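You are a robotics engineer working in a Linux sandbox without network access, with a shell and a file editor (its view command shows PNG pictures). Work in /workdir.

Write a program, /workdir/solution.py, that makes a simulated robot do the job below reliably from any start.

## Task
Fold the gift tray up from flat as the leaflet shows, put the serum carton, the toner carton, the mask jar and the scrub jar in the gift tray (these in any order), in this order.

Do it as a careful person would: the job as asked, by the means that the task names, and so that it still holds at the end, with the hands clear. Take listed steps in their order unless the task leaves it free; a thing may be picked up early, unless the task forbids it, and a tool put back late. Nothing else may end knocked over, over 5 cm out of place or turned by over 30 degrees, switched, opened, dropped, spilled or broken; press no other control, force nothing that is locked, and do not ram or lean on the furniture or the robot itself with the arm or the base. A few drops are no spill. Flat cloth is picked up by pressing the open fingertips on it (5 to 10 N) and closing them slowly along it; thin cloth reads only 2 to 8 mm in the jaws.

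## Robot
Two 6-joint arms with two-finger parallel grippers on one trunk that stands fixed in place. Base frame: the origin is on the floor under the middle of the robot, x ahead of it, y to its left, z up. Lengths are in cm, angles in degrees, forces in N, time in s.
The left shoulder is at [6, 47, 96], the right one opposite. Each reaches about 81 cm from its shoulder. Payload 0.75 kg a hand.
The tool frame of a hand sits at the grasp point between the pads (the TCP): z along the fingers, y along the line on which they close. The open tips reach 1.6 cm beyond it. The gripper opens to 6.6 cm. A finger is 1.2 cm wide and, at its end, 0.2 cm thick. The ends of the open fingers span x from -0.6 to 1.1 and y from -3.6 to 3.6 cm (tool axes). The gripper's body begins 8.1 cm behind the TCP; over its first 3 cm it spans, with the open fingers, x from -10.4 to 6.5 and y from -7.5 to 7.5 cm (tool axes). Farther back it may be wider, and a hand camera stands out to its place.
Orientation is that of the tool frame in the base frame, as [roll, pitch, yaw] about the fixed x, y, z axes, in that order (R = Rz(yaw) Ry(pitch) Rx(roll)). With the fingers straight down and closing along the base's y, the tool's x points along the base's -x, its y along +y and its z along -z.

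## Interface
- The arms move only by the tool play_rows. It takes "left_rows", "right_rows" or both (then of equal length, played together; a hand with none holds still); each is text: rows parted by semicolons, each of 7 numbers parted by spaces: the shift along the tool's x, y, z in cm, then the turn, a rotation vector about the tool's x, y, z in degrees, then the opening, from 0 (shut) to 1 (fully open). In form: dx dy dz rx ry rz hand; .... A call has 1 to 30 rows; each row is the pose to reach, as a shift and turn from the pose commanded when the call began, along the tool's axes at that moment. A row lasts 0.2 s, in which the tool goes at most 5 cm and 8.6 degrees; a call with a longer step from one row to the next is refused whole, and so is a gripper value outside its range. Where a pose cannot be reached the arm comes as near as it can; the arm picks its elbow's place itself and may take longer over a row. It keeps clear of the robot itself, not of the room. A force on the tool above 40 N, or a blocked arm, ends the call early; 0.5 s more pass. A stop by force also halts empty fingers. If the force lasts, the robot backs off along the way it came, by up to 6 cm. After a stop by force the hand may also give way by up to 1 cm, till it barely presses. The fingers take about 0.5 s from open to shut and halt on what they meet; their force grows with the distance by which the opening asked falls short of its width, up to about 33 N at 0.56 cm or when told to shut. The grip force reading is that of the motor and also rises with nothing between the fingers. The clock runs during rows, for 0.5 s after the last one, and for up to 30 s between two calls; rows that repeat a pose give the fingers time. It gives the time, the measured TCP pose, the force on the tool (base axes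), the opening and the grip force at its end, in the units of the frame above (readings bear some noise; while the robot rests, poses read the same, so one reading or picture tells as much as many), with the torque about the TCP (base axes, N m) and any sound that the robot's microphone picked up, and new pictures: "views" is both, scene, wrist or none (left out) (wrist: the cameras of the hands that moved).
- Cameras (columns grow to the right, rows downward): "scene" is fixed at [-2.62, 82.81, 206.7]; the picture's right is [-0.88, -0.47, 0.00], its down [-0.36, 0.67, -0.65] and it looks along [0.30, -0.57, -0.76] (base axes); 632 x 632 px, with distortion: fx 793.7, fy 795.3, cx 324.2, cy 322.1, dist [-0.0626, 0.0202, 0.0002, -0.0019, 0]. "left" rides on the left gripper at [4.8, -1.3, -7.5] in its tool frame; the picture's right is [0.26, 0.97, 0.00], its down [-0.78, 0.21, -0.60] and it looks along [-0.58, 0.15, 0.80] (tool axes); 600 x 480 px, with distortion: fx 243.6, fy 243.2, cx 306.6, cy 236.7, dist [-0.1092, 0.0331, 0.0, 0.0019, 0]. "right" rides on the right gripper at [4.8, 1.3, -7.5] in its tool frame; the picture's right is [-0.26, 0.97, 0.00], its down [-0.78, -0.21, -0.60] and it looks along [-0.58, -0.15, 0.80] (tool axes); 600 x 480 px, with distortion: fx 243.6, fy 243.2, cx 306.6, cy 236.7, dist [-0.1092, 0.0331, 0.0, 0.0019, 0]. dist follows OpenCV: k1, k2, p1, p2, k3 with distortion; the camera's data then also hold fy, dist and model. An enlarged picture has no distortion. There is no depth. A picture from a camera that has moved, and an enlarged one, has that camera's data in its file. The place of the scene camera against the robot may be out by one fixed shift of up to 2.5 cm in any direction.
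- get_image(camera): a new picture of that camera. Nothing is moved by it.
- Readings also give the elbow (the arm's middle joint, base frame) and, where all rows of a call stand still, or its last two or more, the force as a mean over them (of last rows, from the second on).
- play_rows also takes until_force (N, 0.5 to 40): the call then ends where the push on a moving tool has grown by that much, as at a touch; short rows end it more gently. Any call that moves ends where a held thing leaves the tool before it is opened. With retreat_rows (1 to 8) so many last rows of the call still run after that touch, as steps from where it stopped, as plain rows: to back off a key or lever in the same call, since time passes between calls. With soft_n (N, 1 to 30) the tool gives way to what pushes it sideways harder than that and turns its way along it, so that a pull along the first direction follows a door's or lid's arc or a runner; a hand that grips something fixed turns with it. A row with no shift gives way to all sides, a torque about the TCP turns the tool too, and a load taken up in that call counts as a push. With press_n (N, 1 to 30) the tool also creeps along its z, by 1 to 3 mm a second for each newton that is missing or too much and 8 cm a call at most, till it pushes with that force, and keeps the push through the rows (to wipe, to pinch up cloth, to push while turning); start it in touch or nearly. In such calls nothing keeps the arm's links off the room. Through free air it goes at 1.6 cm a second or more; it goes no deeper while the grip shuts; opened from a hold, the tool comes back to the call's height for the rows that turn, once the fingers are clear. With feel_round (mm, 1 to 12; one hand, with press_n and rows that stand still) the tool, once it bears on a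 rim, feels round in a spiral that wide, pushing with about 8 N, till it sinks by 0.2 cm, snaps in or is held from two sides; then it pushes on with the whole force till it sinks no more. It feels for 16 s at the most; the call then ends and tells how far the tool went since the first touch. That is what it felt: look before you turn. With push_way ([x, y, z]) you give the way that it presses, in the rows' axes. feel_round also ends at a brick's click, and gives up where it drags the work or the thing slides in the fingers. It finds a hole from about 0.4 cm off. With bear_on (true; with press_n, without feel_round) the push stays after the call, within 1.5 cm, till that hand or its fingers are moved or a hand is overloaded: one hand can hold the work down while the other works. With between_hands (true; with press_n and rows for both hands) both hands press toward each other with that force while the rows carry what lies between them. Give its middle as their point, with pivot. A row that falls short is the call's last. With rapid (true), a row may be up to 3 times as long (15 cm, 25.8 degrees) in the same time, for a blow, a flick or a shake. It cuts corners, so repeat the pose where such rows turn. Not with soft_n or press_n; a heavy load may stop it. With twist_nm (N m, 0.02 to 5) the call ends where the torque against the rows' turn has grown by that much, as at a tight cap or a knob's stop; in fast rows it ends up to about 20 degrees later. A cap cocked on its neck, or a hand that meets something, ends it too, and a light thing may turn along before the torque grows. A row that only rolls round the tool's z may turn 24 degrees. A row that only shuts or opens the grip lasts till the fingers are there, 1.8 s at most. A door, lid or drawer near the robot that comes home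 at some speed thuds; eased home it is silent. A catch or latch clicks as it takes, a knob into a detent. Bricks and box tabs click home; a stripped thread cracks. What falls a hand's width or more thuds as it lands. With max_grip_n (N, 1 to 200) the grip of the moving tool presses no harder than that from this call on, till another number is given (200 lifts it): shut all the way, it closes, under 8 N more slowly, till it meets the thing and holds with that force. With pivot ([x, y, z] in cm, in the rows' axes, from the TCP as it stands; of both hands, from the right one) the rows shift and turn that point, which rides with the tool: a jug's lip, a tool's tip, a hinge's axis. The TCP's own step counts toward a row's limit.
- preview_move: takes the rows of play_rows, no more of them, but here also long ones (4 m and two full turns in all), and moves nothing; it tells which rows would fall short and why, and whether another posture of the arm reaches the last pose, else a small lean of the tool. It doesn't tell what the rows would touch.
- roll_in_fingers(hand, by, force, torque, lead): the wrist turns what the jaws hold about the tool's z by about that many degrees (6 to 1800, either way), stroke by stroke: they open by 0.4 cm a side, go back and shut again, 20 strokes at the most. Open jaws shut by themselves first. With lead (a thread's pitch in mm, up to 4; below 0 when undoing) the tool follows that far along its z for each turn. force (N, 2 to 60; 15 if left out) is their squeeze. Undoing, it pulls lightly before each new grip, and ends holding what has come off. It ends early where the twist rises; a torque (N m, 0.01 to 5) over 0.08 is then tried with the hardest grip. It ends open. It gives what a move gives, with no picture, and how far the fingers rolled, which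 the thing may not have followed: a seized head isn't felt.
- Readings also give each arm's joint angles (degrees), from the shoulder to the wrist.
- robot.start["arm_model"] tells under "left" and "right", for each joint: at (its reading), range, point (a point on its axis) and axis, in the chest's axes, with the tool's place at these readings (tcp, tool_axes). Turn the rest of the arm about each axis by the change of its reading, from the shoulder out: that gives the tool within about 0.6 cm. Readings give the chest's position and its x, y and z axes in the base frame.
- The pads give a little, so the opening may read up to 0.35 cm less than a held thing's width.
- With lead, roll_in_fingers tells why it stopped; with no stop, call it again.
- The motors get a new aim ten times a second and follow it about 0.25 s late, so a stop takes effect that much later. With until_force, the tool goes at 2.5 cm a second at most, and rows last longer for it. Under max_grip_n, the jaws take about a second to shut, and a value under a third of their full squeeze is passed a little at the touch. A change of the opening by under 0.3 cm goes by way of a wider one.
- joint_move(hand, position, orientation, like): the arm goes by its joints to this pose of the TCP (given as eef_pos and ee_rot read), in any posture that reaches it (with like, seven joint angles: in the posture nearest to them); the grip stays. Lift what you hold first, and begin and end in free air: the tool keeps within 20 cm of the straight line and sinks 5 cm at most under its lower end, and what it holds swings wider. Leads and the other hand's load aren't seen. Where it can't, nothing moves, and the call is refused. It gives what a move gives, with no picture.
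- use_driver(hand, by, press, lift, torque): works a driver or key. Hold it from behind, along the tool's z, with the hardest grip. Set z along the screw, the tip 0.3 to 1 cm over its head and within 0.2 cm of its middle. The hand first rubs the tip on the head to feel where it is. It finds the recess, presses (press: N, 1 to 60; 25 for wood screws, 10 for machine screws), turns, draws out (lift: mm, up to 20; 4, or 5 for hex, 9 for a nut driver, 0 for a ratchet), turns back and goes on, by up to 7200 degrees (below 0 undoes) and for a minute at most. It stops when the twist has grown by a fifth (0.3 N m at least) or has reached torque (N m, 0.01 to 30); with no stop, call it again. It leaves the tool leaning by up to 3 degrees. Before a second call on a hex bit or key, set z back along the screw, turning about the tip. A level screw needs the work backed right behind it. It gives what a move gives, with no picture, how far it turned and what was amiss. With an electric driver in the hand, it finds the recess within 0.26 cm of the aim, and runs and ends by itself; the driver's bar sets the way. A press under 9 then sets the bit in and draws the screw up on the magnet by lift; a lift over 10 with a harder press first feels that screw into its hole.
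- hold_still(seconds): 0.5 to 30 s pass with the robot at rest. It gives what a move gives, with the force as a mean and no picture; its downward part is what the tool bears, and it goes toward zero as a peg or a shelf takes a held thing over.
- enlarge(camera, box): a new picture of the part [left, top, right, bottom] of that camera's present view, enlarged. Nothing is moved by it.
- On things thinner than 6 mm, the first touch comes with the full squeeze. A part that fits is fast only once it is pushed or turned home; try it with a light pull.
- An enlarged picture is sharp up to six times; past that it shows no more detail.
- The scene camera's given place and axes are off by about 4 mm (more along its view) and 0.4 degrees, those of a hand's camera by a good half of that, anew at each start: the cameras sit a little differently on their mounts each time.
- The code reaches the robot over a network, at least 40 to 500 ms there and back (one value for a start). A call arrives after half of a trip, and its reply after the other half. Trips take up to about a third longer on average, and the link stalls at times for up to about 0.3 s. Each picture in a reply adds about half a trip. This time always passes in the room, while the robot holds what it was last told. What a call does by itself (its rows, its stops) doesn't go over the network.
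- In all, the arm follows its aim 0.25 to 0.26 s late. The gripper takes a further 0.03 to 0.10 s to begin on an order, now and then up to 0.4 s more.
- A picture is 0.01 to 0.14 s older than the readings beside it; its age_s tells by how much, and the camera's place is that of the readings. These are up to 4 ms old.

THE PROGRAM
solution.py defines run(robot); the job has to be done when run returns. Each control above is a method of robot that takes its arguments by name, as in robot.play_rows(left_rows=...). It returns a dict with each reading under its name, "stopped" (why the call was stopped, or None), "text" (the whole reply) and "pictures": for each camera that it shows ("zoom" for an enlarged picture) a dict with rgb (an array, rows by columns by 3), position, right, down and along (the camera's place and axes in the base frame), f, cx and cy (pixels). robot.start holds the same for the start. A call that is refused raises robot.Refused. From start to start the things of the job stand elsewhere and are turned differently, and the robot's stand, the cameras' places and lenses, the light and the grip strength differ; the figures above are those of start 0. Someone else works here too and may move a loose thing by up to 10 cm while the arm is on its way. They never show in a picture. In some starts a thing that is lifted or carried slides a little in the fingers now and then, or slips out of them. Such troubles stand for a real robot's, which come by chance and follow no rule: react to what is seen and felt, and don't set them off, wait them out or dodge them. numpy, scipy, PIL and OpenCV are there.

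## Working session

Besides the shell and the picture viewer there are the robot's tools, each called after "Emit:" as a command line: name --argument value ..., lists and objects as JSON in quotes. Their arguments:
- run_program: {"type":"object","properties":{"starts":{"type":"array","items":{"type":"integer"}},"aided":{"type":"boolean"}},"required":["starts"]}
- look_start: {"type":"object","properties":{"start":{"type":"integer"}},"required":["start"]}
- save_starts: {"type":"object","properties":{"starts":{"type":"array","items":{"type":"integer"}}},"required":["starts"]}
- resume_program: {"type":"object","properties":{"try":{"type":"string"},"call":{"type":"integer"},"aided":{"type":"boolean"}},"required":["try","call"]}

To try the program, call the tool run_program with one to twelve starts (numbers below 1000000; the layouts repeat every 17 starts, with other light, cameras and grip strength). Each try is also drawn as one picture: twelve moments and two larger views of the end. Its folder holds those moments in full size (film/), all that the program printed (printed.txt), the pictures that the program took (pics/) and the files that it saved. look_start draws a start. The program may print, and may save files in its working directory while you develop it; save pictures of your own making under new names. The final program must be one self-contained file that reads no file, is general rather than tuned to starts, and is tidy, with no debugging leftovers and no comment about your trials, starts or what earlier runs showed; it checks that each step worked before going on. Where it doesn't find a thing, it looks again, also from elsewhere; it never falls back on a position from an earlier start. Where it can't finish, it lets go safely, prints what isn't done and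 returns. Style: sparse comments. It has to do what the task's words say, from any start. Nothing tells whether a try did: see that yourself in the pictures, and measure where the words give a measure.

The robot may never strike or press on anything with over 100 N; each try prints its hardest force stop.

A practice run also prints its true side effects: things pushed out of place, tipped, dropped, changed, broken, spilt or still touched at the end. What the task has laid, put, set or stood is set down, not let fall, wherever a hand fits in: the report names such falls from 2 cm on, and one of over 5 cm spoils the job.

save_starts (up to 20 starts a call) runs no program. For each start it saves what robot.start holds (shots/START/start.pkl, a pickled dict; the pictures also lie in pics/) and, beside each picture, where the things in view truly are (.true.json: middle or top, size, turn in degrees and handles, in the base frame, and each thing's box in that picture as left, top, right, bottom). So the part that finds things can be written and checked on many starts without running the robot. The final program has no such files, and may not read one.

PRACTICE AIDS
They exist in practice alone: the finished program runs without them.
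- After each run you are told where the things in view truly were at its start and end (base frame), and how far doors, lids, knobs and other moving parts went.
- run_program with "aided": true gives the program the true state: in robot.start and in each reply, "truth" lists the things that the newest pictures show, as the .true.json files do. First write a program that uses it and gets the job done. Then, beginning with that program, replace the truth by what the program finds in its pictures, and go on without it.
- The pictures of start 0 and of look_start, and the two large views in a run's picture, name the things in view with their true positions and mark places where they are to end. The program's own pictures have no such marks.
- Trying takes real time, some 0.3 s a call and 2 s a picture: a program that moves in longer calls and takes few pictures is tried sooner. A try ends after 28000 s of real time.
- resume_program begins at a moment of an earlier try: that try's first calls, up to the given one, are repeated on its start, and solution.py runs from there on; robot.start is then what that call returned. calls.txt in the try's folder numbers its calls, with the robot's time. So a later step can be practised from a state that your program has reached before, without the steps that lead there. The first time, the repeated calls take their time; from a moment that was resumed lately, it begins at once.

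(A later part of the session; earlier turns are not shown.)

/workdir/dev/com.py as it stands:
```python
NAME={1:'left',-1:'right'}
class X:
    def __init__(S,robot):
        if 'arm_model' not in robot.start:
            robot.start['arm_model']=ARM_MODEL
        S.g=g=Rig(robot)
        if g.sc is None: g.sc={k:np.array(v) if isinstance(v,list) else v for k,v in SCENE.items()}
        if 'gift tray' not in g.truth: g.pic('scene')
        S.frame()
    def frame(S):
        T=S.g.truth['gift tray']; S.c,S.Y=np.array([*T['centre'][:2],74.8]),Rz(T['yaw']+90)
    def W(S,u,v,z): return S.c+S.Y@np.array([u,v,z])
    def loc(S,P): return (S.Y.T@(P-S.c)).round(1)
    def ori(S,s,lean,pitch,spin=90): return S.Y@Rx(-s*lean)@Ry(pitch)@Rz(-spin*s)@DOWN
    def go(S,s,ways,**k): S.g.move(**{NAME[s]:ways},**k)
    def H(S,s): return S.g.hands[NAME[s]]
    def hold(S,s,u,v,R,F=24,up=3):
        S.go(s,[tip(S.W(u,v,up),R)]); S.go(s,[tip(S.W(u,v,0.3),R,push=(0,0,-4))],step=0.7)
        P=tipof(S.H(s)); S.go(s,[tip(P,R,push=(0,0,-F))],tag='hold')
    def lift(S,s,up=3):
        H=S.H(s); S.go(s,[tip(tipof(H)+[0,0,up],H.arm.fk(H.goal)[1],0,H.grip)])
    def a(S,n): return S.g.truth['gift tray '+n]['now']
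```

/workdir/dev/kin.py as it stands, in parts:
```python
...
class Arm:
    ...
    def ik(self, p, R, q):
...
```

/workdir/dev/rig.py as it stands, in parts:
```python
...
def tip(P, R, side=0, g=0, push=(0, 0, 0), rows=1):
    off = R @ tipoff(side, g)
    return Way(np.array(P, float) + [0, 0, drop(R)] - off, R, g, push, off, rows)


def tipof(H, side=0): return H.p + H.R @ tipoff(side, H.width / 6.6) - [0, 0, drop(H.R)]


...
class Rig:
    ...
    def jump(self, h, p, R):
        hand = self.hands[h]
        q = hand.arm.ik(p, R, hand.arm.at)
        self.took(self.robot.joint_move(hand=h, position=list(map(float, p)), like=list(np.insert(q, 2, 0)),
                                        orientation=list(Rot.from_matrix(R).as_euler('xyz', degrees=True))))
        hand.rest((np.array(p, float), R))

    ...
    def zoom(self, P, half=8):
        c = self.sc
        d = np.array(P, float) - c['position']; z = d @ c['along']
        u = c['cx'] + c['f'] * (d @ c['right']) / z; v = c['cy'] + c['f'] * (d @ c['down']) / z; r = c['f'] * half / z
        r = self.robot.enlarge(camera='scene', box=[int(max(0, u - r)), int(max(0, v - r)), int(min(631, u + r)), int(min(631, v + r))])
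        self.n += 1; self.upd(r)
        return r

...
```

View /tmp/m.png

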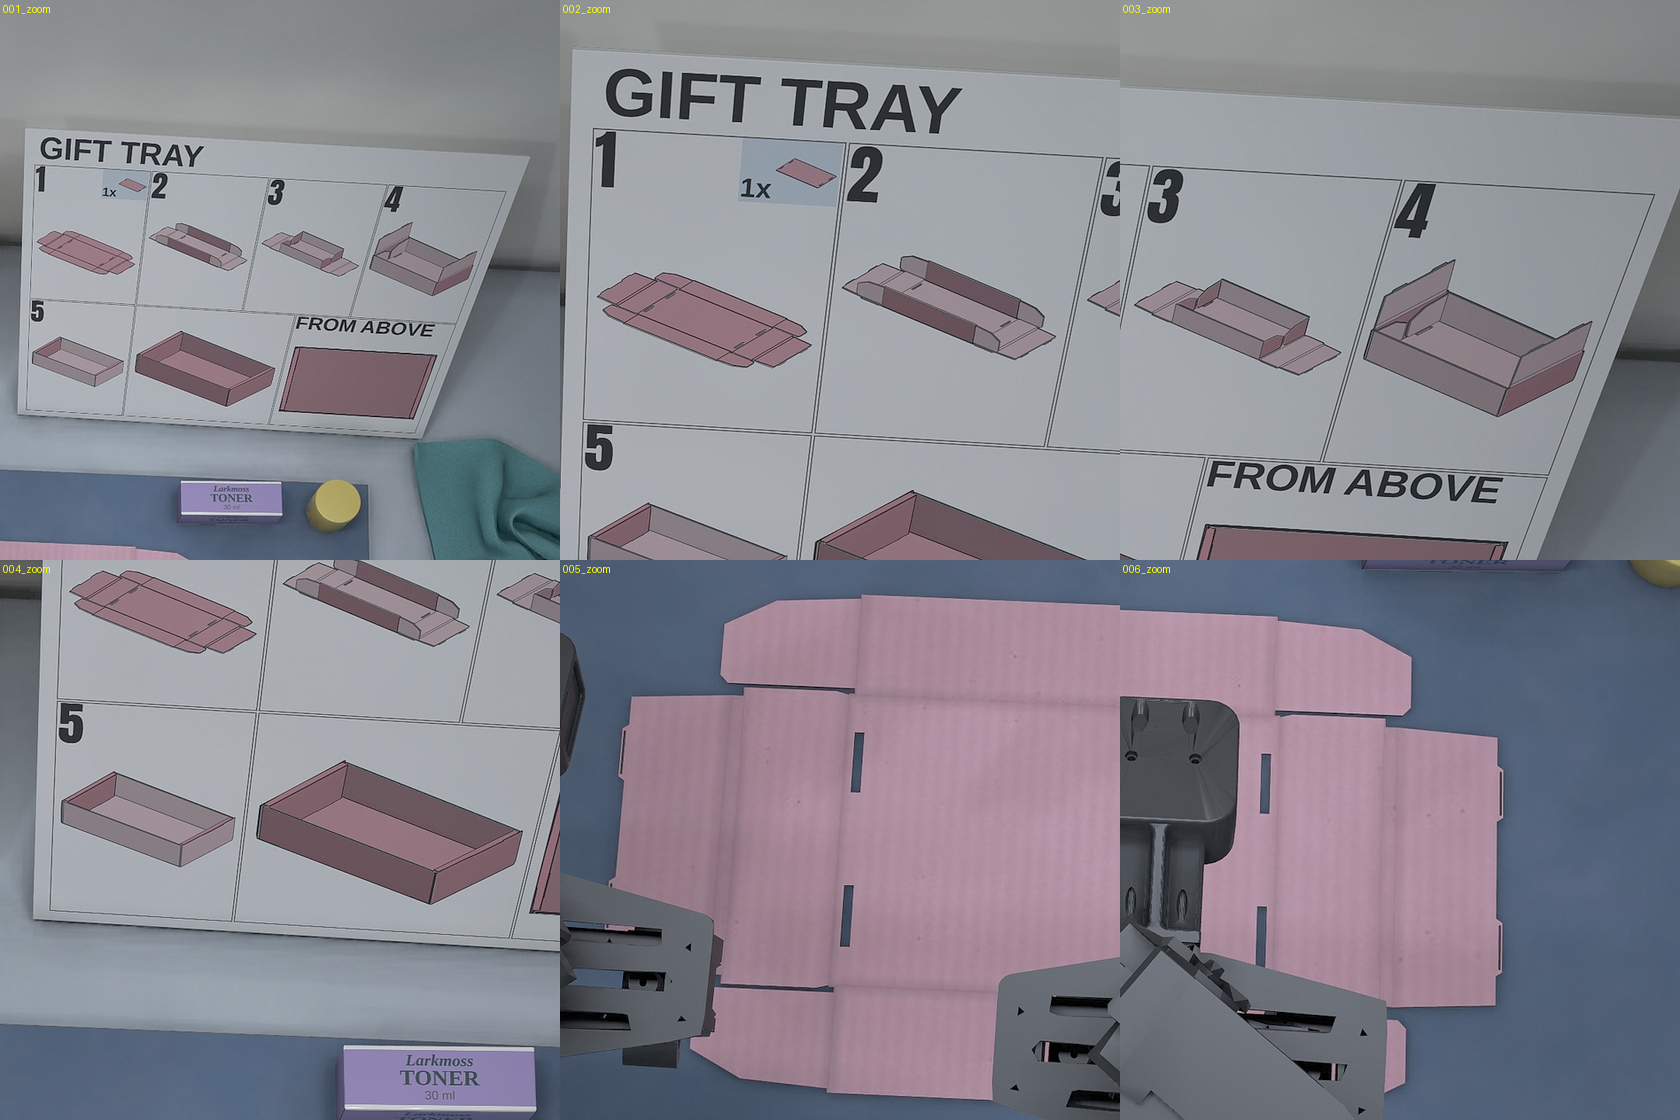

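```bash
cd /workdir; cat > dev/e14.py <<'E'
def run(robot):
    S=X(robot); g=S.g; W=S.W
    p,s=-1,1
    HP=S.H(p)
    g.jump(NAME[p],W(0,p*28,8),S.ori(p,25,0,0))
    def inn(v,z,lean,gap,push=(0,0),rows=1): return tip(W(0,p*v,z),S.ori(p,lean,0,0),-p,gap/6.6,push=S.Y@[0,p*push[0],push[1]],rows=rows)
    def go(ws,tag,step=1): S.go(p,ws,step=step,tag=tag); print('      tips',S.loc(tipof(HP,-p)),S.loc(tipof(HP,p)))
    go([inn(24.5,3,30,0),inn(24.5,0.1,30,0)],'down')
    go([inn(21.5,0.1,30,0)],'under',0.6)
    go([inn(20,2.5,32,0),inn(18,5,38,0)],'up45')
    go([inn(15.5,7,45,0),inn(12.9,7.8,45,2)],'up90')
    go([inn(11,7.8,45,4,(-2,0))],'a'); g.zoom(W(0,p*12,3),14)
    go([inn(9.8,7.4,45,4.5,(-3,-1))],'b')
    go([inn(9,6.5,38,5,(-3,-3))],'c'); g.zoom(W(0,p*12,3),14)
    go([inn(8.5,5.5,28,5.2,(-2,-4))],'d')
    go([inn(8.4,4.5,18,5,(-1,-4))],'e'); g.zoom(W(0,p*12,3),14)
    go([inn(8.8,3.3,10,4.5,(0,-4))],'f')
    go([inn(9.8,2.3,4,3.3,(0,-3))],'g'); g.zoom(W(0,p*12,3),14)
    go([inn(11,1.8,0,2,(0,-2),2)],'h')
    go([inn(11.6,1.8,0,1,(0,-1),3)],'i'); g.zoom(W(0,p*12,3),14)
    go([inn(10.5,1.8,0,3.6,rows=3),inn(10.5,9,0,3.6)],'off'); g.zoom(W(0,p*12,3),14)
E
./mk dev/kin.py dev/res16.py dev/rig.py dev/com.py dev/e14.py
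```

```text
(no output)
```

Emit:
resume_program --try "030_start16" --call 108 --aided true

```text
start 16: the program crashed; ended at 196 s after 20 calls; force stops 4, the hardest at 50 N; side effects: gift tray is still touched; gift tray right inner is still touched; picture: runs/031_start16/film.png
truly, at the start (base frame, cm): gift tray middle [43.8, -9.3, 74.9], turned -89.0 degrees; serum carton middle [41.3, 32.9, 75.7], turned -177.0 degrees; gift tray inside top [44.2, -9.3, 75.1], turned -89.0 degrees; toner carton middle [60.9, -30.5, 76.5], turned -88.0 degrees; mask jar middle [31.8, 21.2, 76.8], turned 28.0 degrees; scrub jar middle [61.0, -40.9, 76.8], turned 49.0 degrees; gift tray left front ear middle [34.1, 6.0, 74.9], turned to 0.0 degrees (shut 90.0, open 0.0); gift tray left inner wall middle [43.6, 11.6, 74.9], turned to 0.0 degrees (shut 90.0, open 0.0); gift tray left wall top middle [43.6, 8.7, 74.9], turned to 0.0 degrees (shut 90.0, open 0.0); gift tray left outer wall middle [43.7, 5.9, 74.9], turned to 0.0 degrees (shut 90.0, open 0.0); gift tray front wall middle [34.1, -9.4, 74.9], turned to 0.0 degrees (shut 90.0, open 0.0); gift tray right front ear middle [34.4, -24.8, 74.9], turned to 0.0 degrees (shut 90.0, open 0.0); gift tray left back ear middle [53.3, 6.2, 74.9], turned to 0.0 degrees (shut 90.0, open 0.0); gift tray right outer wall middle [44.0, -24.4, 74.9], turned to 0.0 degrees (shut 90.0, open 0.0); blue work board middle [45.8, -9.3, 74.4], turned -89.0 degrees; gift tray right wall top middle [44.0, -27.3, 74.9], turned to 0.0 degrees (shut 90.0, open 0.0)
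truly, at the end (base frame, cm): gift tray middle [43.5, -8.8, 74.9], turned -93.0 degrees; serum carton middle [41.3, 32.9, 75.7], turned -177.0 degrees; gift tray inside top [43.9, -8.8, 75.1], turned -93.0 degrees; toner carton middle [60.9, -30.5, 76.5], turned -88.0 degrees; mask jar middle [31.8, 21.2, 76.8], turned 28.0 degrees; scrub jar middle [61.0, -40.9, 76.8], turned 49.0 degrees; gift tray right wall top middle [42.9, -20.4, 80.2], turned to 54.1 degrees (shut 90.0, open 0.0); gift tray right inner wall middle [43.0, -17.6, 80.3], turned to 29.9 degrees (shut 90.0, open 0.0); gift tray right outer wall middle [42.8, -21.0, 77.5], turned to 96.4 degrees (shut 90.0, open 0.0); blue work board middle [45.8, -9.2, 74.4], turned -89.0 degrees; gift tray right back ear middle [48.2, -19.2, 77.9], turned to 128.9 degrees (shut 90.0, open 0.0); gift tray right front ear middle [37.7, -18.7, 77.9], turned to 129.0 degrees (shut 90.0, open 0.0); gift tray front wall middle [35.8, -8.3, 77.5], turned to 77.2 degrees (shut 90.0, open 0.0); gift tray left front ear middle [39.5, 3.4, 78.0], turned to 96.4 degrees (shut 90.0, open 0.0); gift tray back wall middle [51.2, -9.2, 77.5], turned to 77.2 degrees (shut 90.0, open 0.0); gift tray left back ear middle [48.7, 2.9, 78.0], turned to 96.5 degrees (shut 90.0, open 0.0)
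truly, parts that move: gift tray left front ear turns from 90 (shut) to 0 (open) degrees: 0 at the start, 0 to 97.2 on the way, 96.4 at the end; gift tray left inner wall turns from 90 (shut) to 0 (open) degrees: 0 at the start, 0 to 0 on the way, -0 at the end; gift tray left wall top turns from 90 (shut) to 0 (open) degrees: 0 at the start, 0 to 0 on the way, -0 at the end; gift tray left outer wall turns from 90 (shut) to 0 (open) degrees: 0 at the start, 0 to 0.3 on the way, 0.3 at the end; gift tray front wall turns from 90 (shut) to 0 (open) degrees: 0 at the start, 0 to 77.4 on the way, 77.2 at the end; gift tray right front ear turns from 90 (shut) to 0 (open) degrees: 0 at the start, 0 to 136.1 on the way, 129 at the end; gift tray left back ear turns from 90 (shut) to 0 (open) degrees: 0 at the start, 0 to 172 on the way, 96.5 at the end; gift tray right outer wall turns from 90 (shut) to 0 (open) degrees: 0 at the start, 0 to 100.1 on the way, 96.4 at the end
in row 4 (right hand): the force on the tool passed its limit at 42 N (the readings are from after the stop); the commanded pose is now the measured one']
[15] g r p[ 42.86 -19.56  82.06] e[ 0.    0.03 -0.01] F[0.9 2.2 1.1] q5=48 bw=76 fw=77 lbe=97 lfe=96 rbe=121 rfe=115 riw=44 row=93 rwt=44 T[43.4, -8.9, 74.9] -93.0
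      tips [ 0.  -7.7  5.9] [  0.1 -11.8   5.4]
STOP stopped in row 5 (right hand): the force on the tool passed its limit at 50 N (the readings are from after the stop); the commanded pose is now the measured one ['stops so far: 3, the hardest at 50 N', 'stopped in row 5 (right hand): the force on the tool passed its limit at 50 N (the readings are from after the stop); the commanded pose is now the measured one']
[17] h r p[ 42.87 -19.46  82.17] e[-0.03  0.05 -0.01] F[-0.1 -1.   6. ] q5=52 bw=77 fw=77 lbe=97 lfe=96 rbe=124 rfe=124 riw=38 row=96 rwt=47 T[43.4, -8.9, 74.9] -93.0
      tips [ 0.1 -8.5  5.8] [  0.2 -11.1   5.7]
[18] i r p[ 43.03 -19.58  82.07] e[0.31 2.12 3.87] F[-13.7  -3.5  36.4] q5=51 bw=77 fw=77 lbe=97 lfe=96 rbe=130 rfe=130 riw=23 row=97 rwt=59 T[43.5, -8.8, 74.9] -93.0
      tips [ 0.3 -9.1  5.7] [  0.3 -10.7   5.6]
STOP stopped in row 2 (right hand): the force on the tool passed its limit at 46 N (the readings are from after the stop); the commanded pose is now the measured one ['stops so far: 4, the hardest at 50 N', 'stopped in row 2 (right hand): the force on the tool passed its limit at 46 N (the readings are from after the stop); the commanded pose is now the measured one']
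Traceback (most recent call last):
  File "solution.py", line 258, in run
    go([inn(10.5,1.8,0,3.6,rows=3),inn(10.5,9,0,3.6)],'off'); g.zoom(W(0,p*12,3),14)
    ~~^^^^^^^^^^^^^^^^^^^^^^^^^^^^^^^^^^^^^^^^^^^^^^^^^^^^^^
  File "solution.py", line 244, in go
    def go(ws,tag,step=1): S.go(p,ws,step=step,tag=tag); print('      tips',S.loc(tipof(HP,-p)),S.loc(tipof(HP,p)))
                           ~~~~^^^^^^^^^^^^^^^^^^^^^^^^
  File "solution.py", line 230, in go
    def go(S,s,ways,**k): S.g.move(**{NAME[s]:ways},**k)
                          ~~~~~~~~^^^^^^^^^^^^^^^^^^^^^^
  File "solution.py", line 189, in move
    if self.stops > 3: raise RuntimeError('stops')
                       ^^^^^^^^^^^^^^^^^^^^^^^^^^^
RuntimeError: stops
```

```bash
cd /workdir; cut -c1-190 runs/031_start16/printed.txt | head -26; ./mont 600 3 runs/031_start16/pics/*zoom.png
```

```text
[2] down r p[ 42.1  -34.87  76.54] e[0.07 0.01 0.2 ] F[-8.4 -2.7  9.4] q5=40 bw=66 fw=74 lbe=97 lfe=97 rwt=9 T[43.1, -9.6, 74.9] -93.0
      tips [  0.1 -24.5   0.3] [  0.1 -24.5   0.3]
[3] under r p[ 42.88 -33.73  76.57] e[ 0.7  -1.85  0.23] F[ -8.7 -12.7  14.5] q5=39 bw=66 fw=74 lbe=97 lfe=97 rfe=84 rwt=9 T[43.1, -9.6, 74.9] -93.0
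      tips [  0.8 -23.3   0.3] [  0.8 -23.3   0.3]
[4] up45 r p[ 42.87 -29.17  81.16] e[ 0.51 -0.6   0.04] F[ 1.9 -2.7 -2.4] q5=45 bw=66 fw=74 lbe=97 lfe=97 rbe=97 rfe=84 riw=18 row=10 rwt=53 T[43.2, -9.4, 74.9] -93.0
      tips [  0.6 -18.6   5. ] [  0.6 -18.6   5. ]
[5] up90 r p[ 43.04 -24.75  83.36] e[ 0.46 -0.42  0.27] F[-2.2 -3.5  3.8] q5=47 bw=66 fw=74 lbe=97 lfe=97 rbe=97 rfe=84 riw=15 row=58 rwt=55 T[43.2, -9.4, 74.9] -93.0
      tips [  0.5 -13.3   8.1] [  0.5 -14.7   6.6]
[6] a r p[ 43.09 -22.99  82.96] e[0.45 0.15 0.57] F[-2.8 -3.4  6. ] q5=46 bw=66 fw=74 lbe=97 lfe=97 rbe=97 rfe=85 riw=14 row=77 rwt=49 T[43.2, -9.4, 74.9] -93.0
      tips [  0.5 -10.8   8.4] [  0.4 -13.6   5.5]
[8] b r p[ 43.17 -21.31  83.2 ] e[0.48 0.81 1.39] F[-3.7 -2.6 14.5] q5=46 bw=66 fw=73 lbe=97 lfe=97 rbe=107 rfe=115 riw=9 row=96 rwt=32 T[43.2, -9.4, 74.9] -93.0
      tips [ 0.4 -9.1  8.8] [  0.5 -12.    5.7]
[9] c r p[ 43.03 -20.39  83.14] e[0.31 1.16 2.06] F[-6.6 -3.3 14.2] q5=42 bw=66 fw=72 lbe=97 lfe=97 rbe=122 rfe=136 riw=9 row=100 rwt=36 T[43.2, -9.4, 74.9] -93.0
      tips [ 0.2 -7.9  8.6] [  0.3 -11.6   5.5]
[11] d r p[ 42.75 -20.42  81.54] e[0.   0.73 1.  ] F[-7.2 -5.1 16.3] q5=39 bw=71 fw=74 lbe=97 lfe=97 rbe=123 rfe=116 riw=33 row=97 rwt=43 T[43.2, -9.4, 74.9] -93.0
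      tips [-0.1 -7.7  6.6] [  0.  -12.4   4. ]
[12] e r p[ 42.58 -20.19  81.67] e[-0.18  0.68  1.59] F[-14.9 -10.5  27.5] q5=41 bw=73 fw=75 lbe=97 lfe=97 rbe=125 rfe=117 riw=43 row=97 rwt=39 T[43.2, -9.3, 74.9] -93.0
      tips [-0.3 -7.7  6.1] [ -0.1 -12.5   4.5]
STOP stopped in row 2 (right hand): the force on the tool passed its limit at 40 N (the readings are from after the stop); the commanded pose is now the measured one ['stops so far: 1, the h
[14] f r p[ 42.48 -19.82  81.92] e[-0.01  0.05 -0.03] F[-0.4 -1.3  7.3] q5=45 bw=75 fw=76 lbe=97 lfe=97 rbe=125 rfe=118 riw=40 row=96 rwt=43 T[43.2, -9.3, 74.9] -93.0
      tips [-0.4 -7.8  6. ] [ -0.2 -12.    5. ]
STOP stopped in row 4 (right hand): the force on the tool passed its limit at 42 N (the readings are from after the stop); the commanded pose is now the measured one ['stops so far: 2, the h
[15] g r p[ 42.86 -19.56  82.06] e[ 0.    0.03 -0.01] F[0.9 2.2 1.1] q5=48 bw=76 fw=77 lbe=97 lfe=96 rbe=121 rfe=115 riw=44 row=93 rwt=44 T[43.4, -8.9, 74.9] -93.0
      tips [ 0.  -7.7  5.9] [  0.1 -11.8   5.4]
STOP stopped in row 5 (right hand): the force on the tool passed its limit at 50 N (the readings are from after the stop); the commanded pose is now the measured one ['stops so far: 3, the h
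[17] h r p[ 42.87 -19.46  82.17] e[-0.03  0.05 -0.01] F[-0.1 -1.   6. ] q5=52 bw=77 fw=77 lbe=97 lfe=96 rbe=124 rfe=124 riw=38 row=96 rwt=47 T[43.4, -8.9, 74.9] -93.0
```

View /tmp/m.png

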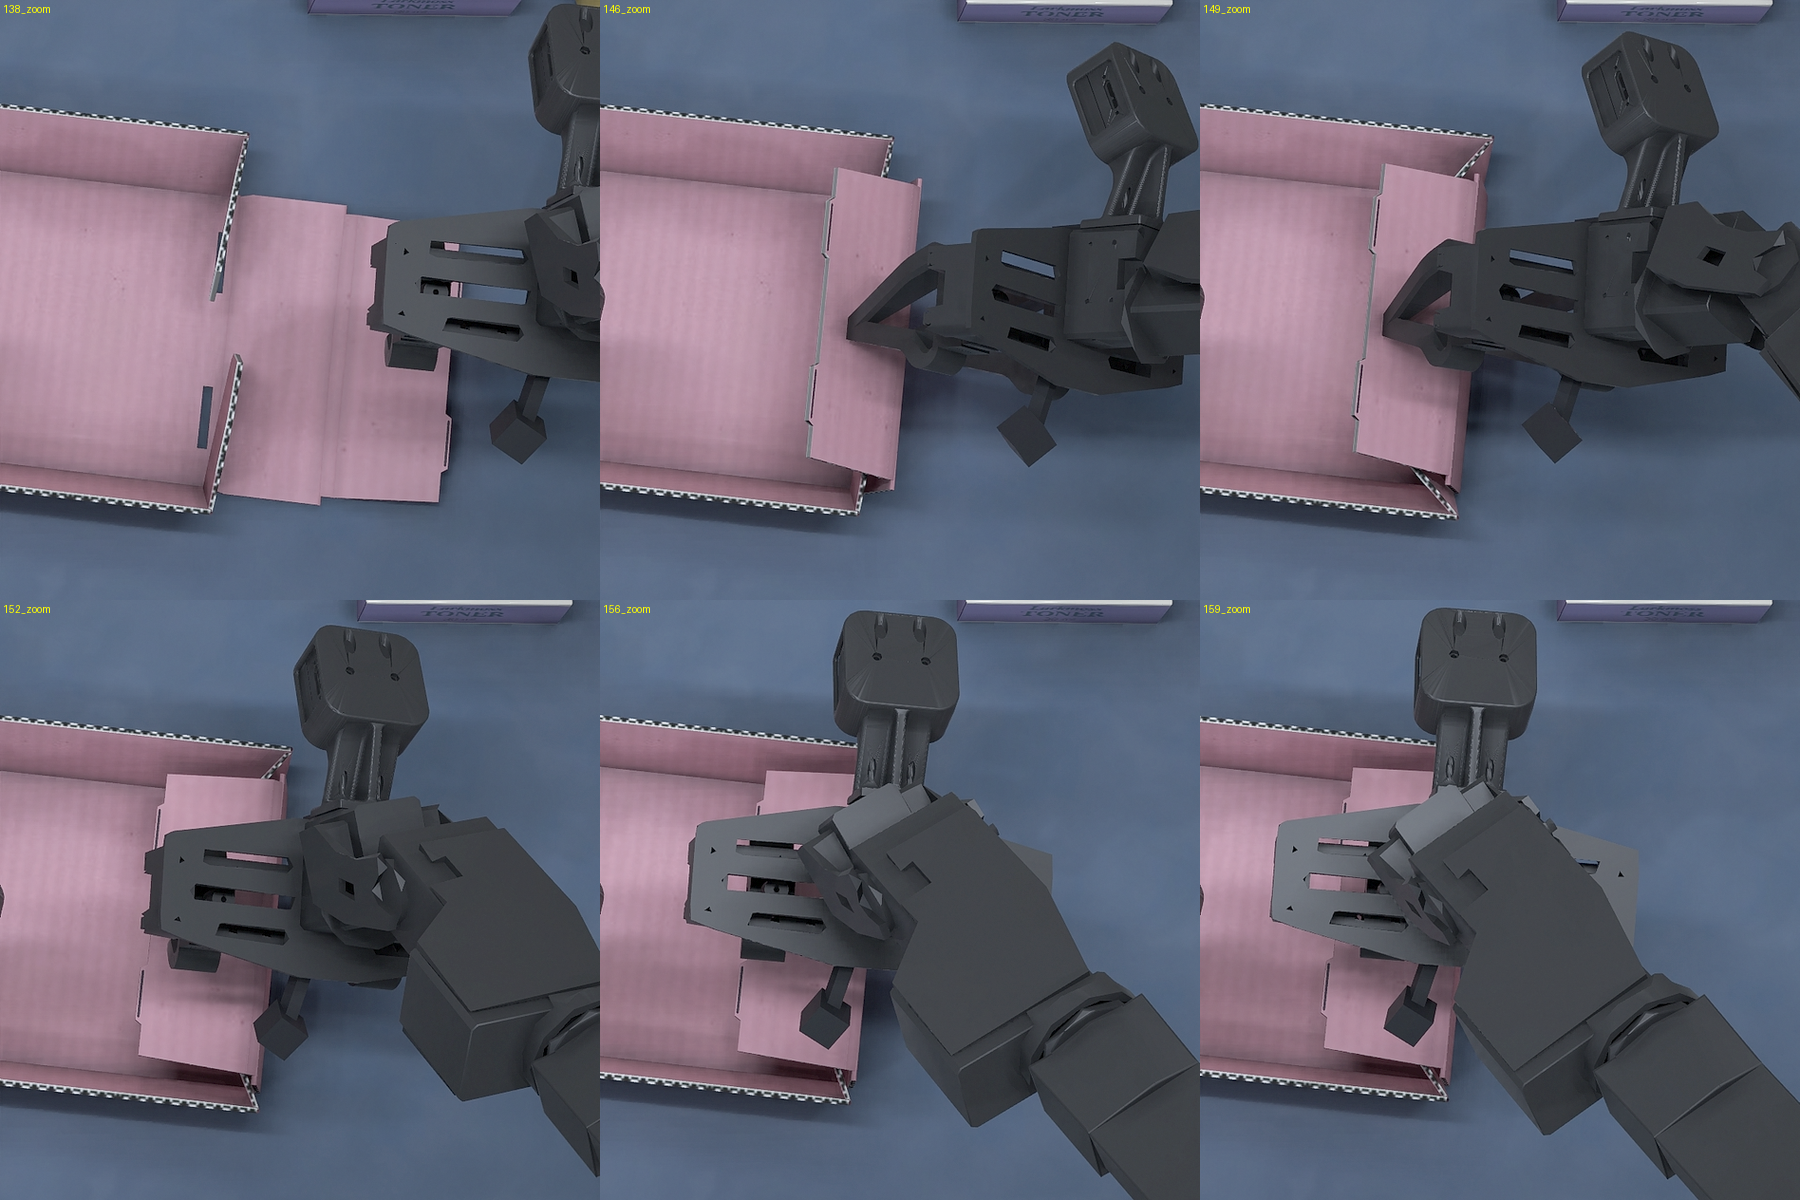

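```bash
cd /workdir; cat > dev/e15.py <<'E'
def run(robot):
    S=X(robot); g=S.g; W=S.W
    for s in (1,-1): g.jump(NAME[s],W(0,s*14,14),S.ori(s,25,0))
    s,p,d=-1,1,-1
    R=S.ori(s,35,0)
    S.go(s,[tip(W(2.5,s*5,9),R)]); S.hold(s,2.5,s*5,R); S.frame()
    R=S.ori(p,20,-10)
    def on(a,F,r=4.3,v=5):
        b=np.radians(a); n=np.array([-d*np.sin(b),0,np.cos(b)]); e=np.array([d*np.cos(b),0,np.sin(b)])
        return tip(W(*(np.array([d*7.15,p*v,0.15])+r*e-0.2*n)),R,push=S.Y@n*F)
    S.go(p,[tip(W(-10.5,p*5,8),R),tip(W(-10.5,p*5,4),R)])
    S.go(p,[on(a,3) for a in range(80,141,10)],step=1,tag='140')
    for a,F in ((145,10),(150,15),(150,20),(152,25),(155,30),(158,33),(161,36)):
        S.go(p,[on(a,F)],step=1,tag=f'{a} {F}'); print('    ',S.loc(tipof(S.H(p))))
    g.zoom(W(-5,0,2),20)
    S.go(p,[on(a,0) for a in (140,120,100,80)]+[tip(W(-9.5,p*5,8),R)],step=1,tag='back')
    g.zoom(W(-5,0,2),20)
E
./mk dev/kin.py dev/res16.py dev/rig.py dev/com.py dev/e15.py
```

```text
(no output)
```

Emit:
resume_program --try "028_start16" --call 39 --aided true

```text
start 16: the program ran to its end; ended at 87 s after 18 calls; force stops 0; side effects: gift tray is still touched; picture: runs/032_start16/film.png
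truly, at the start (base frame, cm): gift tray middle [43.8, -9.3, 74.9], turned -89.0 degrees; serum carton middle [41.3, 32.9, 75.7], turned -177.0 degrees; gift tray inside top [44.2, -9.3, 75.1], turned -89.0 degrees; toner carton middle [60.9, -30.5, 76.5], turned -88.0 degrees; mask jar middle [31.8, 21.2, 76.8], turned 28.0 degrees; scrub jar middle [61.0, -40.9, 76.8], turned 49.0 degrees; gift tray left front ear middle [34.1, 6.0, 74.9], turned to 0.0 degrees (shut 90.0, open 0.0); gift tray left inner wall middle [43.6, 11.6, 74.9], turned to 0.0 degrees (shut 90.0, open 0.0); gift tray left wall top middle [43.6, 8.7, 74.9], turned to 0.0 degrees (shut 90.0, open 0.0); gift tray left outer wall middle [43.7, 5.9, 74.9], turned to 0.0 degrees (shut 90.0, open 0.0); gift tray front wall middle [34.1, -9.4, 74.9], turned to 0.0 degrees (shut 90.0, open 0.0); gift tray right front ear middle [34.4, -24.8, 74.9], turned to 0.0 degrees (shut 90.0, open 0.0); gift tray left back ear middle [53.3, 6.2, 74.9], turned to 0.0 degrees (shut 90.0, open 0.0); gift tray right outer wall middle [44.0, -24.4, 74.9], turned to 0.0 degrees (shut 90.0, open 0.0); blue work board middle [45.8, -9.3, 74.4], turned -89.0 degrees; gift tray right wall top middle [44.0, -27.3, 74.9], turned to 0.0 degrees (shut 90.0, open 0.0)
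truly, at the end (base frame, cm): gift tray middle [43.4, -9.8, 74.9], turned -94.0 degrees; serum carton middle [41.3, 32.9, 75.7], turned -177.0 degrees; gift tray inside top [43.8, -9.8, 75.1], turned -94.0 degrees; toner carton middle [60.9, -30.6, 76.5], turned -88.0 degrees; mask jar middle [31.8, 21.1, 76.8], turned 28.0 degrees; scrub jar middle [61.0, -41.0, 76.8], turned 49.0 degrees; blue work board middle [45.8, -9.3, 74.4], turned -89.0 degrees; gift tray back wall middle [51.2, -10.3, 77.4], turned to 74.7 degrees (shut 90.0, open 0.0); gift tray front wall middle [36.5, -9.3, 77.5], turned to 94.7 degrees (shut 90.0, open 0.0); gift tray right outer wall middle [42.3, -24.9, 74.9], turned to 0.0 degrees (shut 90.0, open 0.0); gift tray right back ear middle [50.2, -25.7, 77.3], turned to -2.9 degrees (shut 90.0, open 0.0); gift tray left front ear middle [35.4, 5.4, 77.5], turned to -42.7 degrees (shut 90.0, open 0.0); gift tray right wall top middle [42.1, -27.8, 75.0], turned to -0.0 degrees (shut 90.0, open 0.0); gift tray right front ear middle [33.3, -23.6, 77.5], turned to -42.7 degrees (shut 90.0, open 0.0); gift tray right inner wall middle [41.9, -30.6, 75.0], turned to -0.0 degrees (shut 90.0, open 0.0); gift tray left outer wall middle [44.5, 5.3, 75.0], turned to 0.0 degrees (shut 90.0, open 0.0)
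truly, parts that move: gift tray left front ear turns from 90 (shut) to 0 (open) degrees: 0 at the start, -78.9 to 0 on the way, -42.7 at the end; gift tray left inner wall turns from 90 (shut) to 0 (open) degrees: 0 at the start, 0 to 0 on the way, -0 at the end; gift tray left wall top turns from 90 (shut) to 0 (open) degrees: 0 at the start, 0 to 0 on the way, -0 at the end; gift tray left outer wall turns from 90 (shut) to 0 (open) degrees: 0 at the start, 0 to 0.1 on the way, 0 at the end; gift tray front wall turns from 90 (shut) to 0 (open) degrees: 0 at the start, 0 to 161.6 on the way, 94.7 at the end; gift tray right front ear turns from 90 (shut) to 0 (open) degrees: 0 at the start, -78.9 to 0 on the way, -42.7 at the end; gift tray left back ear turns from 90 (shut) to 0 (open) degrees: 0 at the start, -2.9 to 0 on the way, -2.9 at the end; gift tray right outer wall turns from 90 (shut) to 0 (open) degrees: 0 at the start, 0 to 0 on the way, 0 at the end
[6] hold r p[ 45.01 -15.78  77.22] e[-0.21  0.03 -0.05] F[ 6.1 11.5 17. ] q5=35 bw=75 fw=78 lbe=-3 lfe=-15 rbe=-3 rfe=-15 T[43.4, -9.7, 74.9] -94.0
[8] 140 l p[39.54 -4.02 79.7 ] e[0.02 0.09 0.01] F[-8.2  8.6  5.7] q5=43 bw=75 fw=140 lbe=-3 lfe=-15 rbe=-3 rfe=-15 T[43.4, -9.7, 74.9] -94.0
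[9] 145 10 l p[39.77 -4.06 79.3 ] e[ 0.01  0.07 -0.1 ] F[-12.7   4.4  10.1] q5=43 bw=75 fw=146 lbe=-3 lfe=-24 rbe=-3 rfe=-24 T[43.4, -9.7, 74.9] -94.0
     [-3.7  5.1  2.7]
[10] 150 15 l p[39.99 -4.08 78.95] e[ 0.01  0.06 -0.14] F[-14.9   2.   13.9] q5=42 bw=75 fw=151 lbe=-3 lfe=-42 rbe=-3 rfe=-42 T[43.4, -9.7, 74.9] -94.0
     [-3.4  5.1  2.4]
[11] 150 20 l p[40.26 -3.99 78.42] e[ 0.28  0.15 -0.67] F[-12.7  -2.9  10. ] q5=42 bw=75 fw=159 lbe=-3 lfe=-70 rbe=-3 rfe=-70 T[43.4, -9.7, 74.9] -94.0
     [-3.2  5.2  1.8]
[12] 152 25 l p[40.34 -3.96 78.24] e[ 0.29  0.19 -0.73] F[-16.3  -3.3  17. ] q5=42 bw=75 fw=161 lbe=-3 lfe=-77 rbe=-3 rfe=-77 T[43.4, -9.7, 74.9] -94.0
     [-3.1  5.3  1.7]
[13] 155 30 l p[40.36 -3.99 78.17] e[ 0.2   0.17 -0.6 ] F[-15.2  -6.   22.2] q5=42 bw=75 fw=161 lbe=-3 lfe=-79 rbe=-3 rfe=-79 T[43.4, -9.7, 74.9] -94.0
     [-3.   5.3  1.6]
[14] 158 33 l p[40.37 -3.99 78.16] e[ 0.11  0.17 -0.41] F[-15.6  -4.9  25.2] q5=42 bw=75 fw=162 lbe=-3 lfe=-79 rbe=-3 rfe=-79 T[43.4, -9.7, 74.9] -94.0
     [-3.   5.3  1.6]
[15] 161 36 l p[40.37 -4.   78.15] e[ 0.02  0.17 -0.21] F[-19.6  -0.4  30.4] q5=43 bw=75 fw=162 lbe=-3 lfe=-79 rbe=-3 rfe=-79 T[43.4, -9.7, 74.9] -94.0
     [-3.   5.3  1.6]
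[17] back l p[34.   -3.66 84.53] e[-0.02  0.07 -0.09] F[ 5.4 -7.9 -2.7] q5=43 bw=75 fw=95 lbe=-3 lfe=-43 rbe=-3 rfe=-43 T[43.4, -9.8, 74.9] -94.0
```

```bash
cd /workdir; cat > dev/fold.py <<'E'
class F(X):
    def feasible(S,s,ways):
        H=S.H(s); q=H.arm.at
        for w in ways:
            q=H.arm.ik(w.p,w.R,q)
            if q is None or (q<H.arm.range[:,0]+3).any() or (q>H.arm.range[:,1]-3).any() or q[4]<12: return False
        return True
    def first(S,s,make,options):
        for o in options:
            if S.feasible(s,make(*o)): return o
        raise RuntimeError('out of reach')
    def holdat(S,s,u,v,F=24,up=7,lean=25,pitch=0):
        lean,pitch=S.first(s,lambda l,t:[tip(S.W(u,v,0),S.ori(s,l,t))],[(lean,pitch),(lean,pitch-10),(lean+5,pitch-20),(lean+10,pitch-25)])
        R=S.ori(s,lean,pitch)
        S.go(s,[tip(S.W(u,v,up),R)]); S.hold(s,u,v,R,F,up=2)
    def walls(S):
        g,W,go,ori=S.g,S.W,S.go,S.ori
        s=-1 if S.c[1]<0 else 1; p=-s; HP=S.H(p)
        g.jump(NAME[s],W(8,s*12,14),ori(s,35,-10)); g.jump(NAME[p],W(-9,p*12,14),ori(p,20,-8))
        S.holdat(s,10,s*4,lean=35,pitch=-10,up=4)
        v=p*6; R=ori(p,20,-8); F=7
        go(p,[tip(W(-13.1,v,2),R,-p,1)]); go(p,[tip(W(-13.1,v,-0.2),R,-p,1,push=(0,0,-3))],step=0.8); z0=tipof(HP,-p)[2]-74.8
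        go(p,[tip(W(-12.15,v,z0),R,-p,1,push=(3,0,-3)),tip(W(-12.15,v,z0),R,-p,1,push=(F,0,-3))],step=1,tag='push')
        def arc(a,F,tau=8):
            b=np.radians(a); return tip(W(7.15-19.3*np.cos(b),v,z0+19.3*np.sin(b)),ori(p,20,-tau),-p,1,push=(F*np.cos(b),0,1.5-F*np.sin(b)))
        go(p,[arc(a,F) for a in range(2,13,2)],step=0.5,tag='l12')
        go(p,[arc(a,F) for a in range(14,41,2)],step=0.7,tag='l40')
        R=ori(p,20,-25)
        go(p,[arc(a,F-2) for a in range(38,15,-2)]+[tip(W(-13,v,5),ori(p,20,-8),-p,1),tip(W(-13,v,0.6),R,-p,1),tip(W(-11,v,0.4),R,-p,1)],step=1.4,tag='under')
        S.lift(s); S.frame()
        S.holdat(s,2.5,s*6,up=3)
        S.plow(p,-1,v,(25,15)); S.frame(); S.press(p,-1)
        S.lift(s,8); S.frame()
        S.holdat(p,-2,p*6,up=9)
        R=ori(s,25,15); v=s*8
        go(s,[tip(W(13.2,v,6),R,s,1)]); go(s,[tip(W(13.2,v,0.1),R,s,1),tip(W(11.5,v,0.1),R,s,1)],step=1,tag='behind')
        S.plow(s,1,v,(15,10)); S.frame(); S.press(s,1)
        S.lift(p,8)
    def plow(S,p,d,v,taus,r=3.8):
        ways=[]; W=S.W
        for a in range(20,121,10):
            b=np.radians(a); tau=np.interp(a,[20,90],taus)
            n=np.array([-d*np.sin(b),0,np.cos(b)]); e=np.array([d*np.cos(b),0,np.sin(b)])
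            P=np.array([d*7.15,v,0.15])+r*e-0.15*n
            if a<60: P[2]-=0.9*(60-a)/40
            ways.append(tip(W(*P),S.ori(p,20,d*tau),d*p,1,push=S.Y@n*np.interp(a,[20,40],[2,5])))
        S.go(p,ways,step=1,tag='p120')
        R=S.ori(p,20,d*taus[1])
        S.go(p,[tip(W(d*u,v,z),R,d*p,1) for u,z in ((7.4,4),(10,4),(11.5,4),(11.5,7))],tag='back')
    def press(S,p,d,v=6):
        W=S.W
        def make(lean,pitch):
            R=S.ori(p,lean,pitch)
            def on(a,F,r=4.2):
                b=np.radians(a); n=np.array([-d*np.sin(b),0,np.cos(b)]); e=np.array([d*np.cos(b),0,np.sin(b)])
                return tip(W(*(np.array([d*7.15,p*v,0.15])+r*e-0.2*n)),R,push=S.Y@n*F)
            return ([tip(W(d*12,p*v,7),R),tip(W(d*12,p*v,3),R)]+[on(a,3) for a in range(60,141,10)]+[on(150,15),on(154,24),on(154,24)]+
                    [on(a,0) for a in (140,120,100,80)]+[tip(W(d*9,p*v,8),R)])
        ways=make(*S.first(p,make,[(20,d*10),(20,0),(30,-5),(35,-10)]))
        S.go(p,ways[:2]); S.go(p,ways[2:-5],step=1,tag='press'); S.go(p,ways[-5:],step=1.5,tag='pressed')
    def ear(S,p,d):
        W=S.W
        def make(lean,pitch):
            R=S.ori(p,lean,pitch); slant=np.tan(np.radians(pitch))
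            def at(u,v,gap,z=1.6): return tip(W(d*u+slant*(z-3),p*v,z),R,-d*p,gap/6.6)
            def pin(gap,rows): return tip(W(d*7.15+slant*1.8,p*8,1.8),R,0,gap/6.6,rows=rows)
            return [at(10.3,10.3,0,7),at(10.3,10.3,0),at(10.5,13.3,0),at(9.5,15.2,0),at(7.2,15.9,2),at(4.9,15.2,5),at(3.4,13,6.6),at(3.2,11,6.6),
                    at(3.8,9,6.6),at(4.4,8,6),pin(4,1),pin(1.3,3),pin(0.7,4),at(4.4,8,6),at(3.6,7,6.6,2),at(3.6,5.5,6.6,4),at(3.6,7,6.6,8)]
        o=S.first(p,make,[(20,0),(25,-5),(30,-10),(35,-15),(35,-25)]); ways=make(*o); print('ear',o)
        S.go(p,ways[:2]); S.go(p,ways[2:6],step=1,tag='e45'); S.go(p,ways[6:10],step=1,tag='e140'); S.go(p,ways[10:13],step=1,tag='pinch'); S.go(p,ways[13:],step=1.2,tag='release')
    def ears(S):
        for p in (-1,1):
            s=-p; S.frame()
            S.go(p,[tip(S.W(0,p*11,9),S.ori(p,25,0))])
            S.holdat(s,0,s*7,F=15,up=9)
            for d in (-1,1):
                S.frame(); S.ear(p,d)
            S.lift(s,9)
        S.g.zoom(S.W(0,0,3),25)
E
cat > dev/e16.py <<'E'
def run(robot):
    S=F(robot); S.walls(); S.ears()
E
./mk dev/kin.py dev/res16.py dev/rig.py dev/com.py dev/fold.py dev/e16.py
```

```text
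(no output)
```

Emit:
run_program --starts '[16]' --aided true

```text
start 16: the program crashed; ended at 36 s after 19 calls; force stops 0; side effects: gift tray is still touched; gift tray front is still touched; picture: runs/033_start16/film.png
truly, at the start (base frame, cm): gift tray middle [43.8, -9.3, 74.9], turned -89.0 degrees; serum carton middle [41.3, 32.9, 75.7], turned -177.0 degrees; gift tray inside top [44.2, -9.3, 75.1], turned -89.0 degrees; toner carton middle [60.9, -30.5, 76.5], turned -88.0 degrees; mask jar middle [31.8, 21.2, 76.8], turned 28.0 degrees; scrub jar middle [61.0, -40.9, 76.8], turned 49.0 degrees; gift tray left front ear middle [34.1, 6.0, 74.9], turned to 0.0 degrees (shut 90.0, open 0.0); gift tray left inner wall middle [43.6, 11.6, 74.9], turned to 0.0 degrees (shut 90.0, open 0.0); gift tray left wall top middle [43.6, 8.7, 74.9], turned to 0.0 degrees (shut 90.0, open 0.0); gift tray left outer wall middle [43.7, 5.9, 74.9], turned to 0.0 degrees (shut 90.0, open 0.0); gift tray front wall middle [34.1, -9.4, 74.9], turned to 0.0 degrees (shut 90.0, open 0.0); gift tray right front ear middle [34.4, -24.8, 74.9], turned to 0.0 degrees (shut 90.0, open 0.0); gift tray left back ear middle [53.3, 6.2, 74.9], turned to 0.0 degrees (shut 90.0, open 0.0); gift tray right outer wall middle [44.0, -24.4, 74.9], turned to 0.0 degrees (shut 90.0, open 0.0); blue work board middle [45.8, -9.3, 74.4], turned -89.0 degrees; gift tray right wall top middle [44.0, -27.3, 74.9], turned to 0.0 degrees (shut 90.0, open 0.0)
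truly, at the end (base frame, cm): gift tray middle [47.0, -10.9, 74.9], turned -106.0 degrees; serum carton middle [41.3, 32.9, 75.7], turned -177.0 degrees; toner carton middle [60.9, -30.5, 76.5], turned -88.0 degrees; mask jar middle [31.8, 21.1, 76.8], turned 28.0 degrees; scrub jar middle [61.0, -40.9, 76.8], turned 49.0 degrees; gift tray front wall middle [38.5, -8.6, 76.9], turned to 50.7 degrees (shut 90.0, open 0.0); blue work board middle [45.8, -9.3, 74.4], turned -89.0 degrees; gift tray right outer wall middle [42.9, -25.5, 75.0], turned to 0.4 degrees (shut 90.0, open 0.0); gift tray left front ear middle [42.7, 6.3, 76.8], turned to -0.0 degrees (shut 90.0, open 0.0); gift tray back wall middle [56.3, -13.5, 75.4], turned to 11.2 degrees (shut 90.0, open 0.0); gift tray right wall top middle [42.1, -28.3, 75.0], turned to -0.0 degrees (shut 90.0, open 0.0); gift tray right back ear middle [52.0, -28.3, 75.4], turned to 0.2 degrees (shut 90.0, open 0.0); gift tray left outer wall middle [51.0, 3.7, 75.0], turned to 0.0 degrees (shut 90.0, open 0.0); gift tray right front ear middle [34.5, -23.5, 76.8], turned to -0.0 degrees (shut 90.0, open 0.0); gift tray right inner wall middle [41.4, -31.0, 75.0], turned to -0.0 degrees (shut 90.0, open 0.0); gift tray left wall top middle [51.8, 6.4, 75.0], turned to -0.0 degrees (shut 90.0, open 0.0)
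truly, parts that move: gift tray left front ear turns from 90 (shut) to 0 (open) degrees: 0 at the start, 0 to 0 on the way, -0 at the end; gift tray left inner wall turns from 90 (shut) to 0 (open) degrees: 0 at the start, 0 to 0 on the way, -0 at the end; gift tray left wall top turns from 90 (shut) to 0 (open) degrees: 0 at the start, 0 to 0 on the way, -0 at the end; gift tray left outer wall turns from 90 (shut) to 0 (open) degrees: 0 at the start, 0 to 1.9 on the way, 0 at the end; gift tray front wall turns from 90 (shut) to 0 (open) degrees: 0 at the start, 0 to 50.7 on the way, 50.7 at the end; gift tray right front ear turns from 90 (shut) to 0 (open) degrees: 0 at the start, 0 to 0 on the way, -0 at the end; gift tray left back ear turns from 90 (shut) to 0 (open) degrees: 0 at the start, 0 to 0 on the way, 0 at the end; gift tray right outer wall turns from 90 (shut) to 0 (open) degrees: 0 at the start, 0 to 2.5 on the way, 0.4 at the end
[6] hold r p[ 52.9  -13.8   77.18] e[-0.3  -0.06 -0.06] F[11.6 10.7 14.4] q5=34  T[43.8, -9.3, 75.0] -89.0
[9] push l p[34.68 -2.97 77.36] e[0.1  0.03 0.11] F[-13.1   6.5  10.9] q5=34  T[43.8, -9.3, 74.9] -89.0
[10] l12 l p[35.06 -2.94 80.98] e[ 0.06  0.05 -0.28] F[-10.6   0.3  -3.5] q5=39 bw=10 fw=2 T[44.0, -9.4, 76.2] -90.0
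[11] l40 l p[39.   -2.95 89.53] e[-0.1  -0.03 -0.13] F[-14.    7.8   3.8] q5=55 bw=37 fw=4 row=2 T[45.5, -9.5, 79.3] -90.0
[12] under l p[34.96 -2.68 78.15] e[-0.04  0.03 -0.09] F[-2.7  5.6  3.1] q5=28 bw=11 low=2 row=2 T[44.1, -9.5, 76.3] -91.0
[17] hold r p[ 45.92 -16.34  77.24] e[-0.32 -0.1  -0.15] F[ 7.1  9.9 15.1] q5=40 bw=11 fw=9 T[44.0, -9.7, 75.1] -91.0
[18] p120 l p[41.53 -2.18 80.18] e[ 0.12  0.89 -0.74] F[-15.7  16.2   5.2] q5=40 bw=11 fw=50 T[47.0, -10.9, 74.9] -105.0
Traceback (most recent call last):
  File "solution.py", line 318, in run
    S=F(robot); S.walls(); S.ears()
                ~~~~~~~^^
  File "solution.py", line 269, in walls
    S.plow(p,-1,v,(25,15)); S.frame(); S.press(p,-1)
    ~~~~~~^^^^^^^^^^^^^^^^
  File "solution.py", line 286, in plow
    S.go(p,[tip(W(d*u,v,z),R,d*p,1) for u,z in ((7.4,4),(10,4),(11.5,4),(11.5,7))],tag='back')
    ~~~~^^^^^^^^^^^^^^^^^^^^^^^^^^^^^^^^^^^^^^^^^^^^^^^^^^^^^^^^^^^^^^^^^^^^^^^^^^^^^^^^^^^^^^
  File "solution.py", line 230, in go
    def go(S,s,ways,**k): S.g.move(**{NAME[s]:ways},**k)
                          ~~~~~~~~^^^^^^^^^^^^^^^^^^^^^^
  File "solution.py", line 181, in move
    self.took(self.robot.play_rows(**rows, **extra))
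              ~~~~~~~~~~~~~~~~~~~~^^^^^^^^^^^^^^^^^
Refused: row 1 steps farther than a row can; nothing moved
```

```bash
cd /workdir; ./mont 600 3 shots/16/pics/000_left.png shots/16/pics/000_right.png shots/13/pics/000_left.png shots/7/pics/000_right.png shots/9/pics/000_left.png runs/003_start1/pics/010_right.png; cat shots/16/pics/000_right.json; cat runs/003_start1/pics/011_zoom.json
```

```text
{"position": [27.09, -14.12, 108.84], "right": [0.2498, 0.9681, -0.0195], "down": [0.7858, -0.1909, 0.5883], "along": [0.5658, -0.1623, -0.8084], "f": 243.6, "cx": 306.6, "cy": 236.7, "fy": 243.2, "dist": [-0.1092, 0.0331, 0.0, 0.0019, 0], "model": "radial", "age_s": 0.037}{"position": [16.54, -67.17, 140.47], "right": [0.8512, -0.5248, 0.0], "down": [-0.3236, -0.5248, -0.7873], "along": [0.4132, 0.6702, -0.6166], "f": 2374.9, "cx": 635.5, "cy": 399.9, "age_s": 0.044}
```

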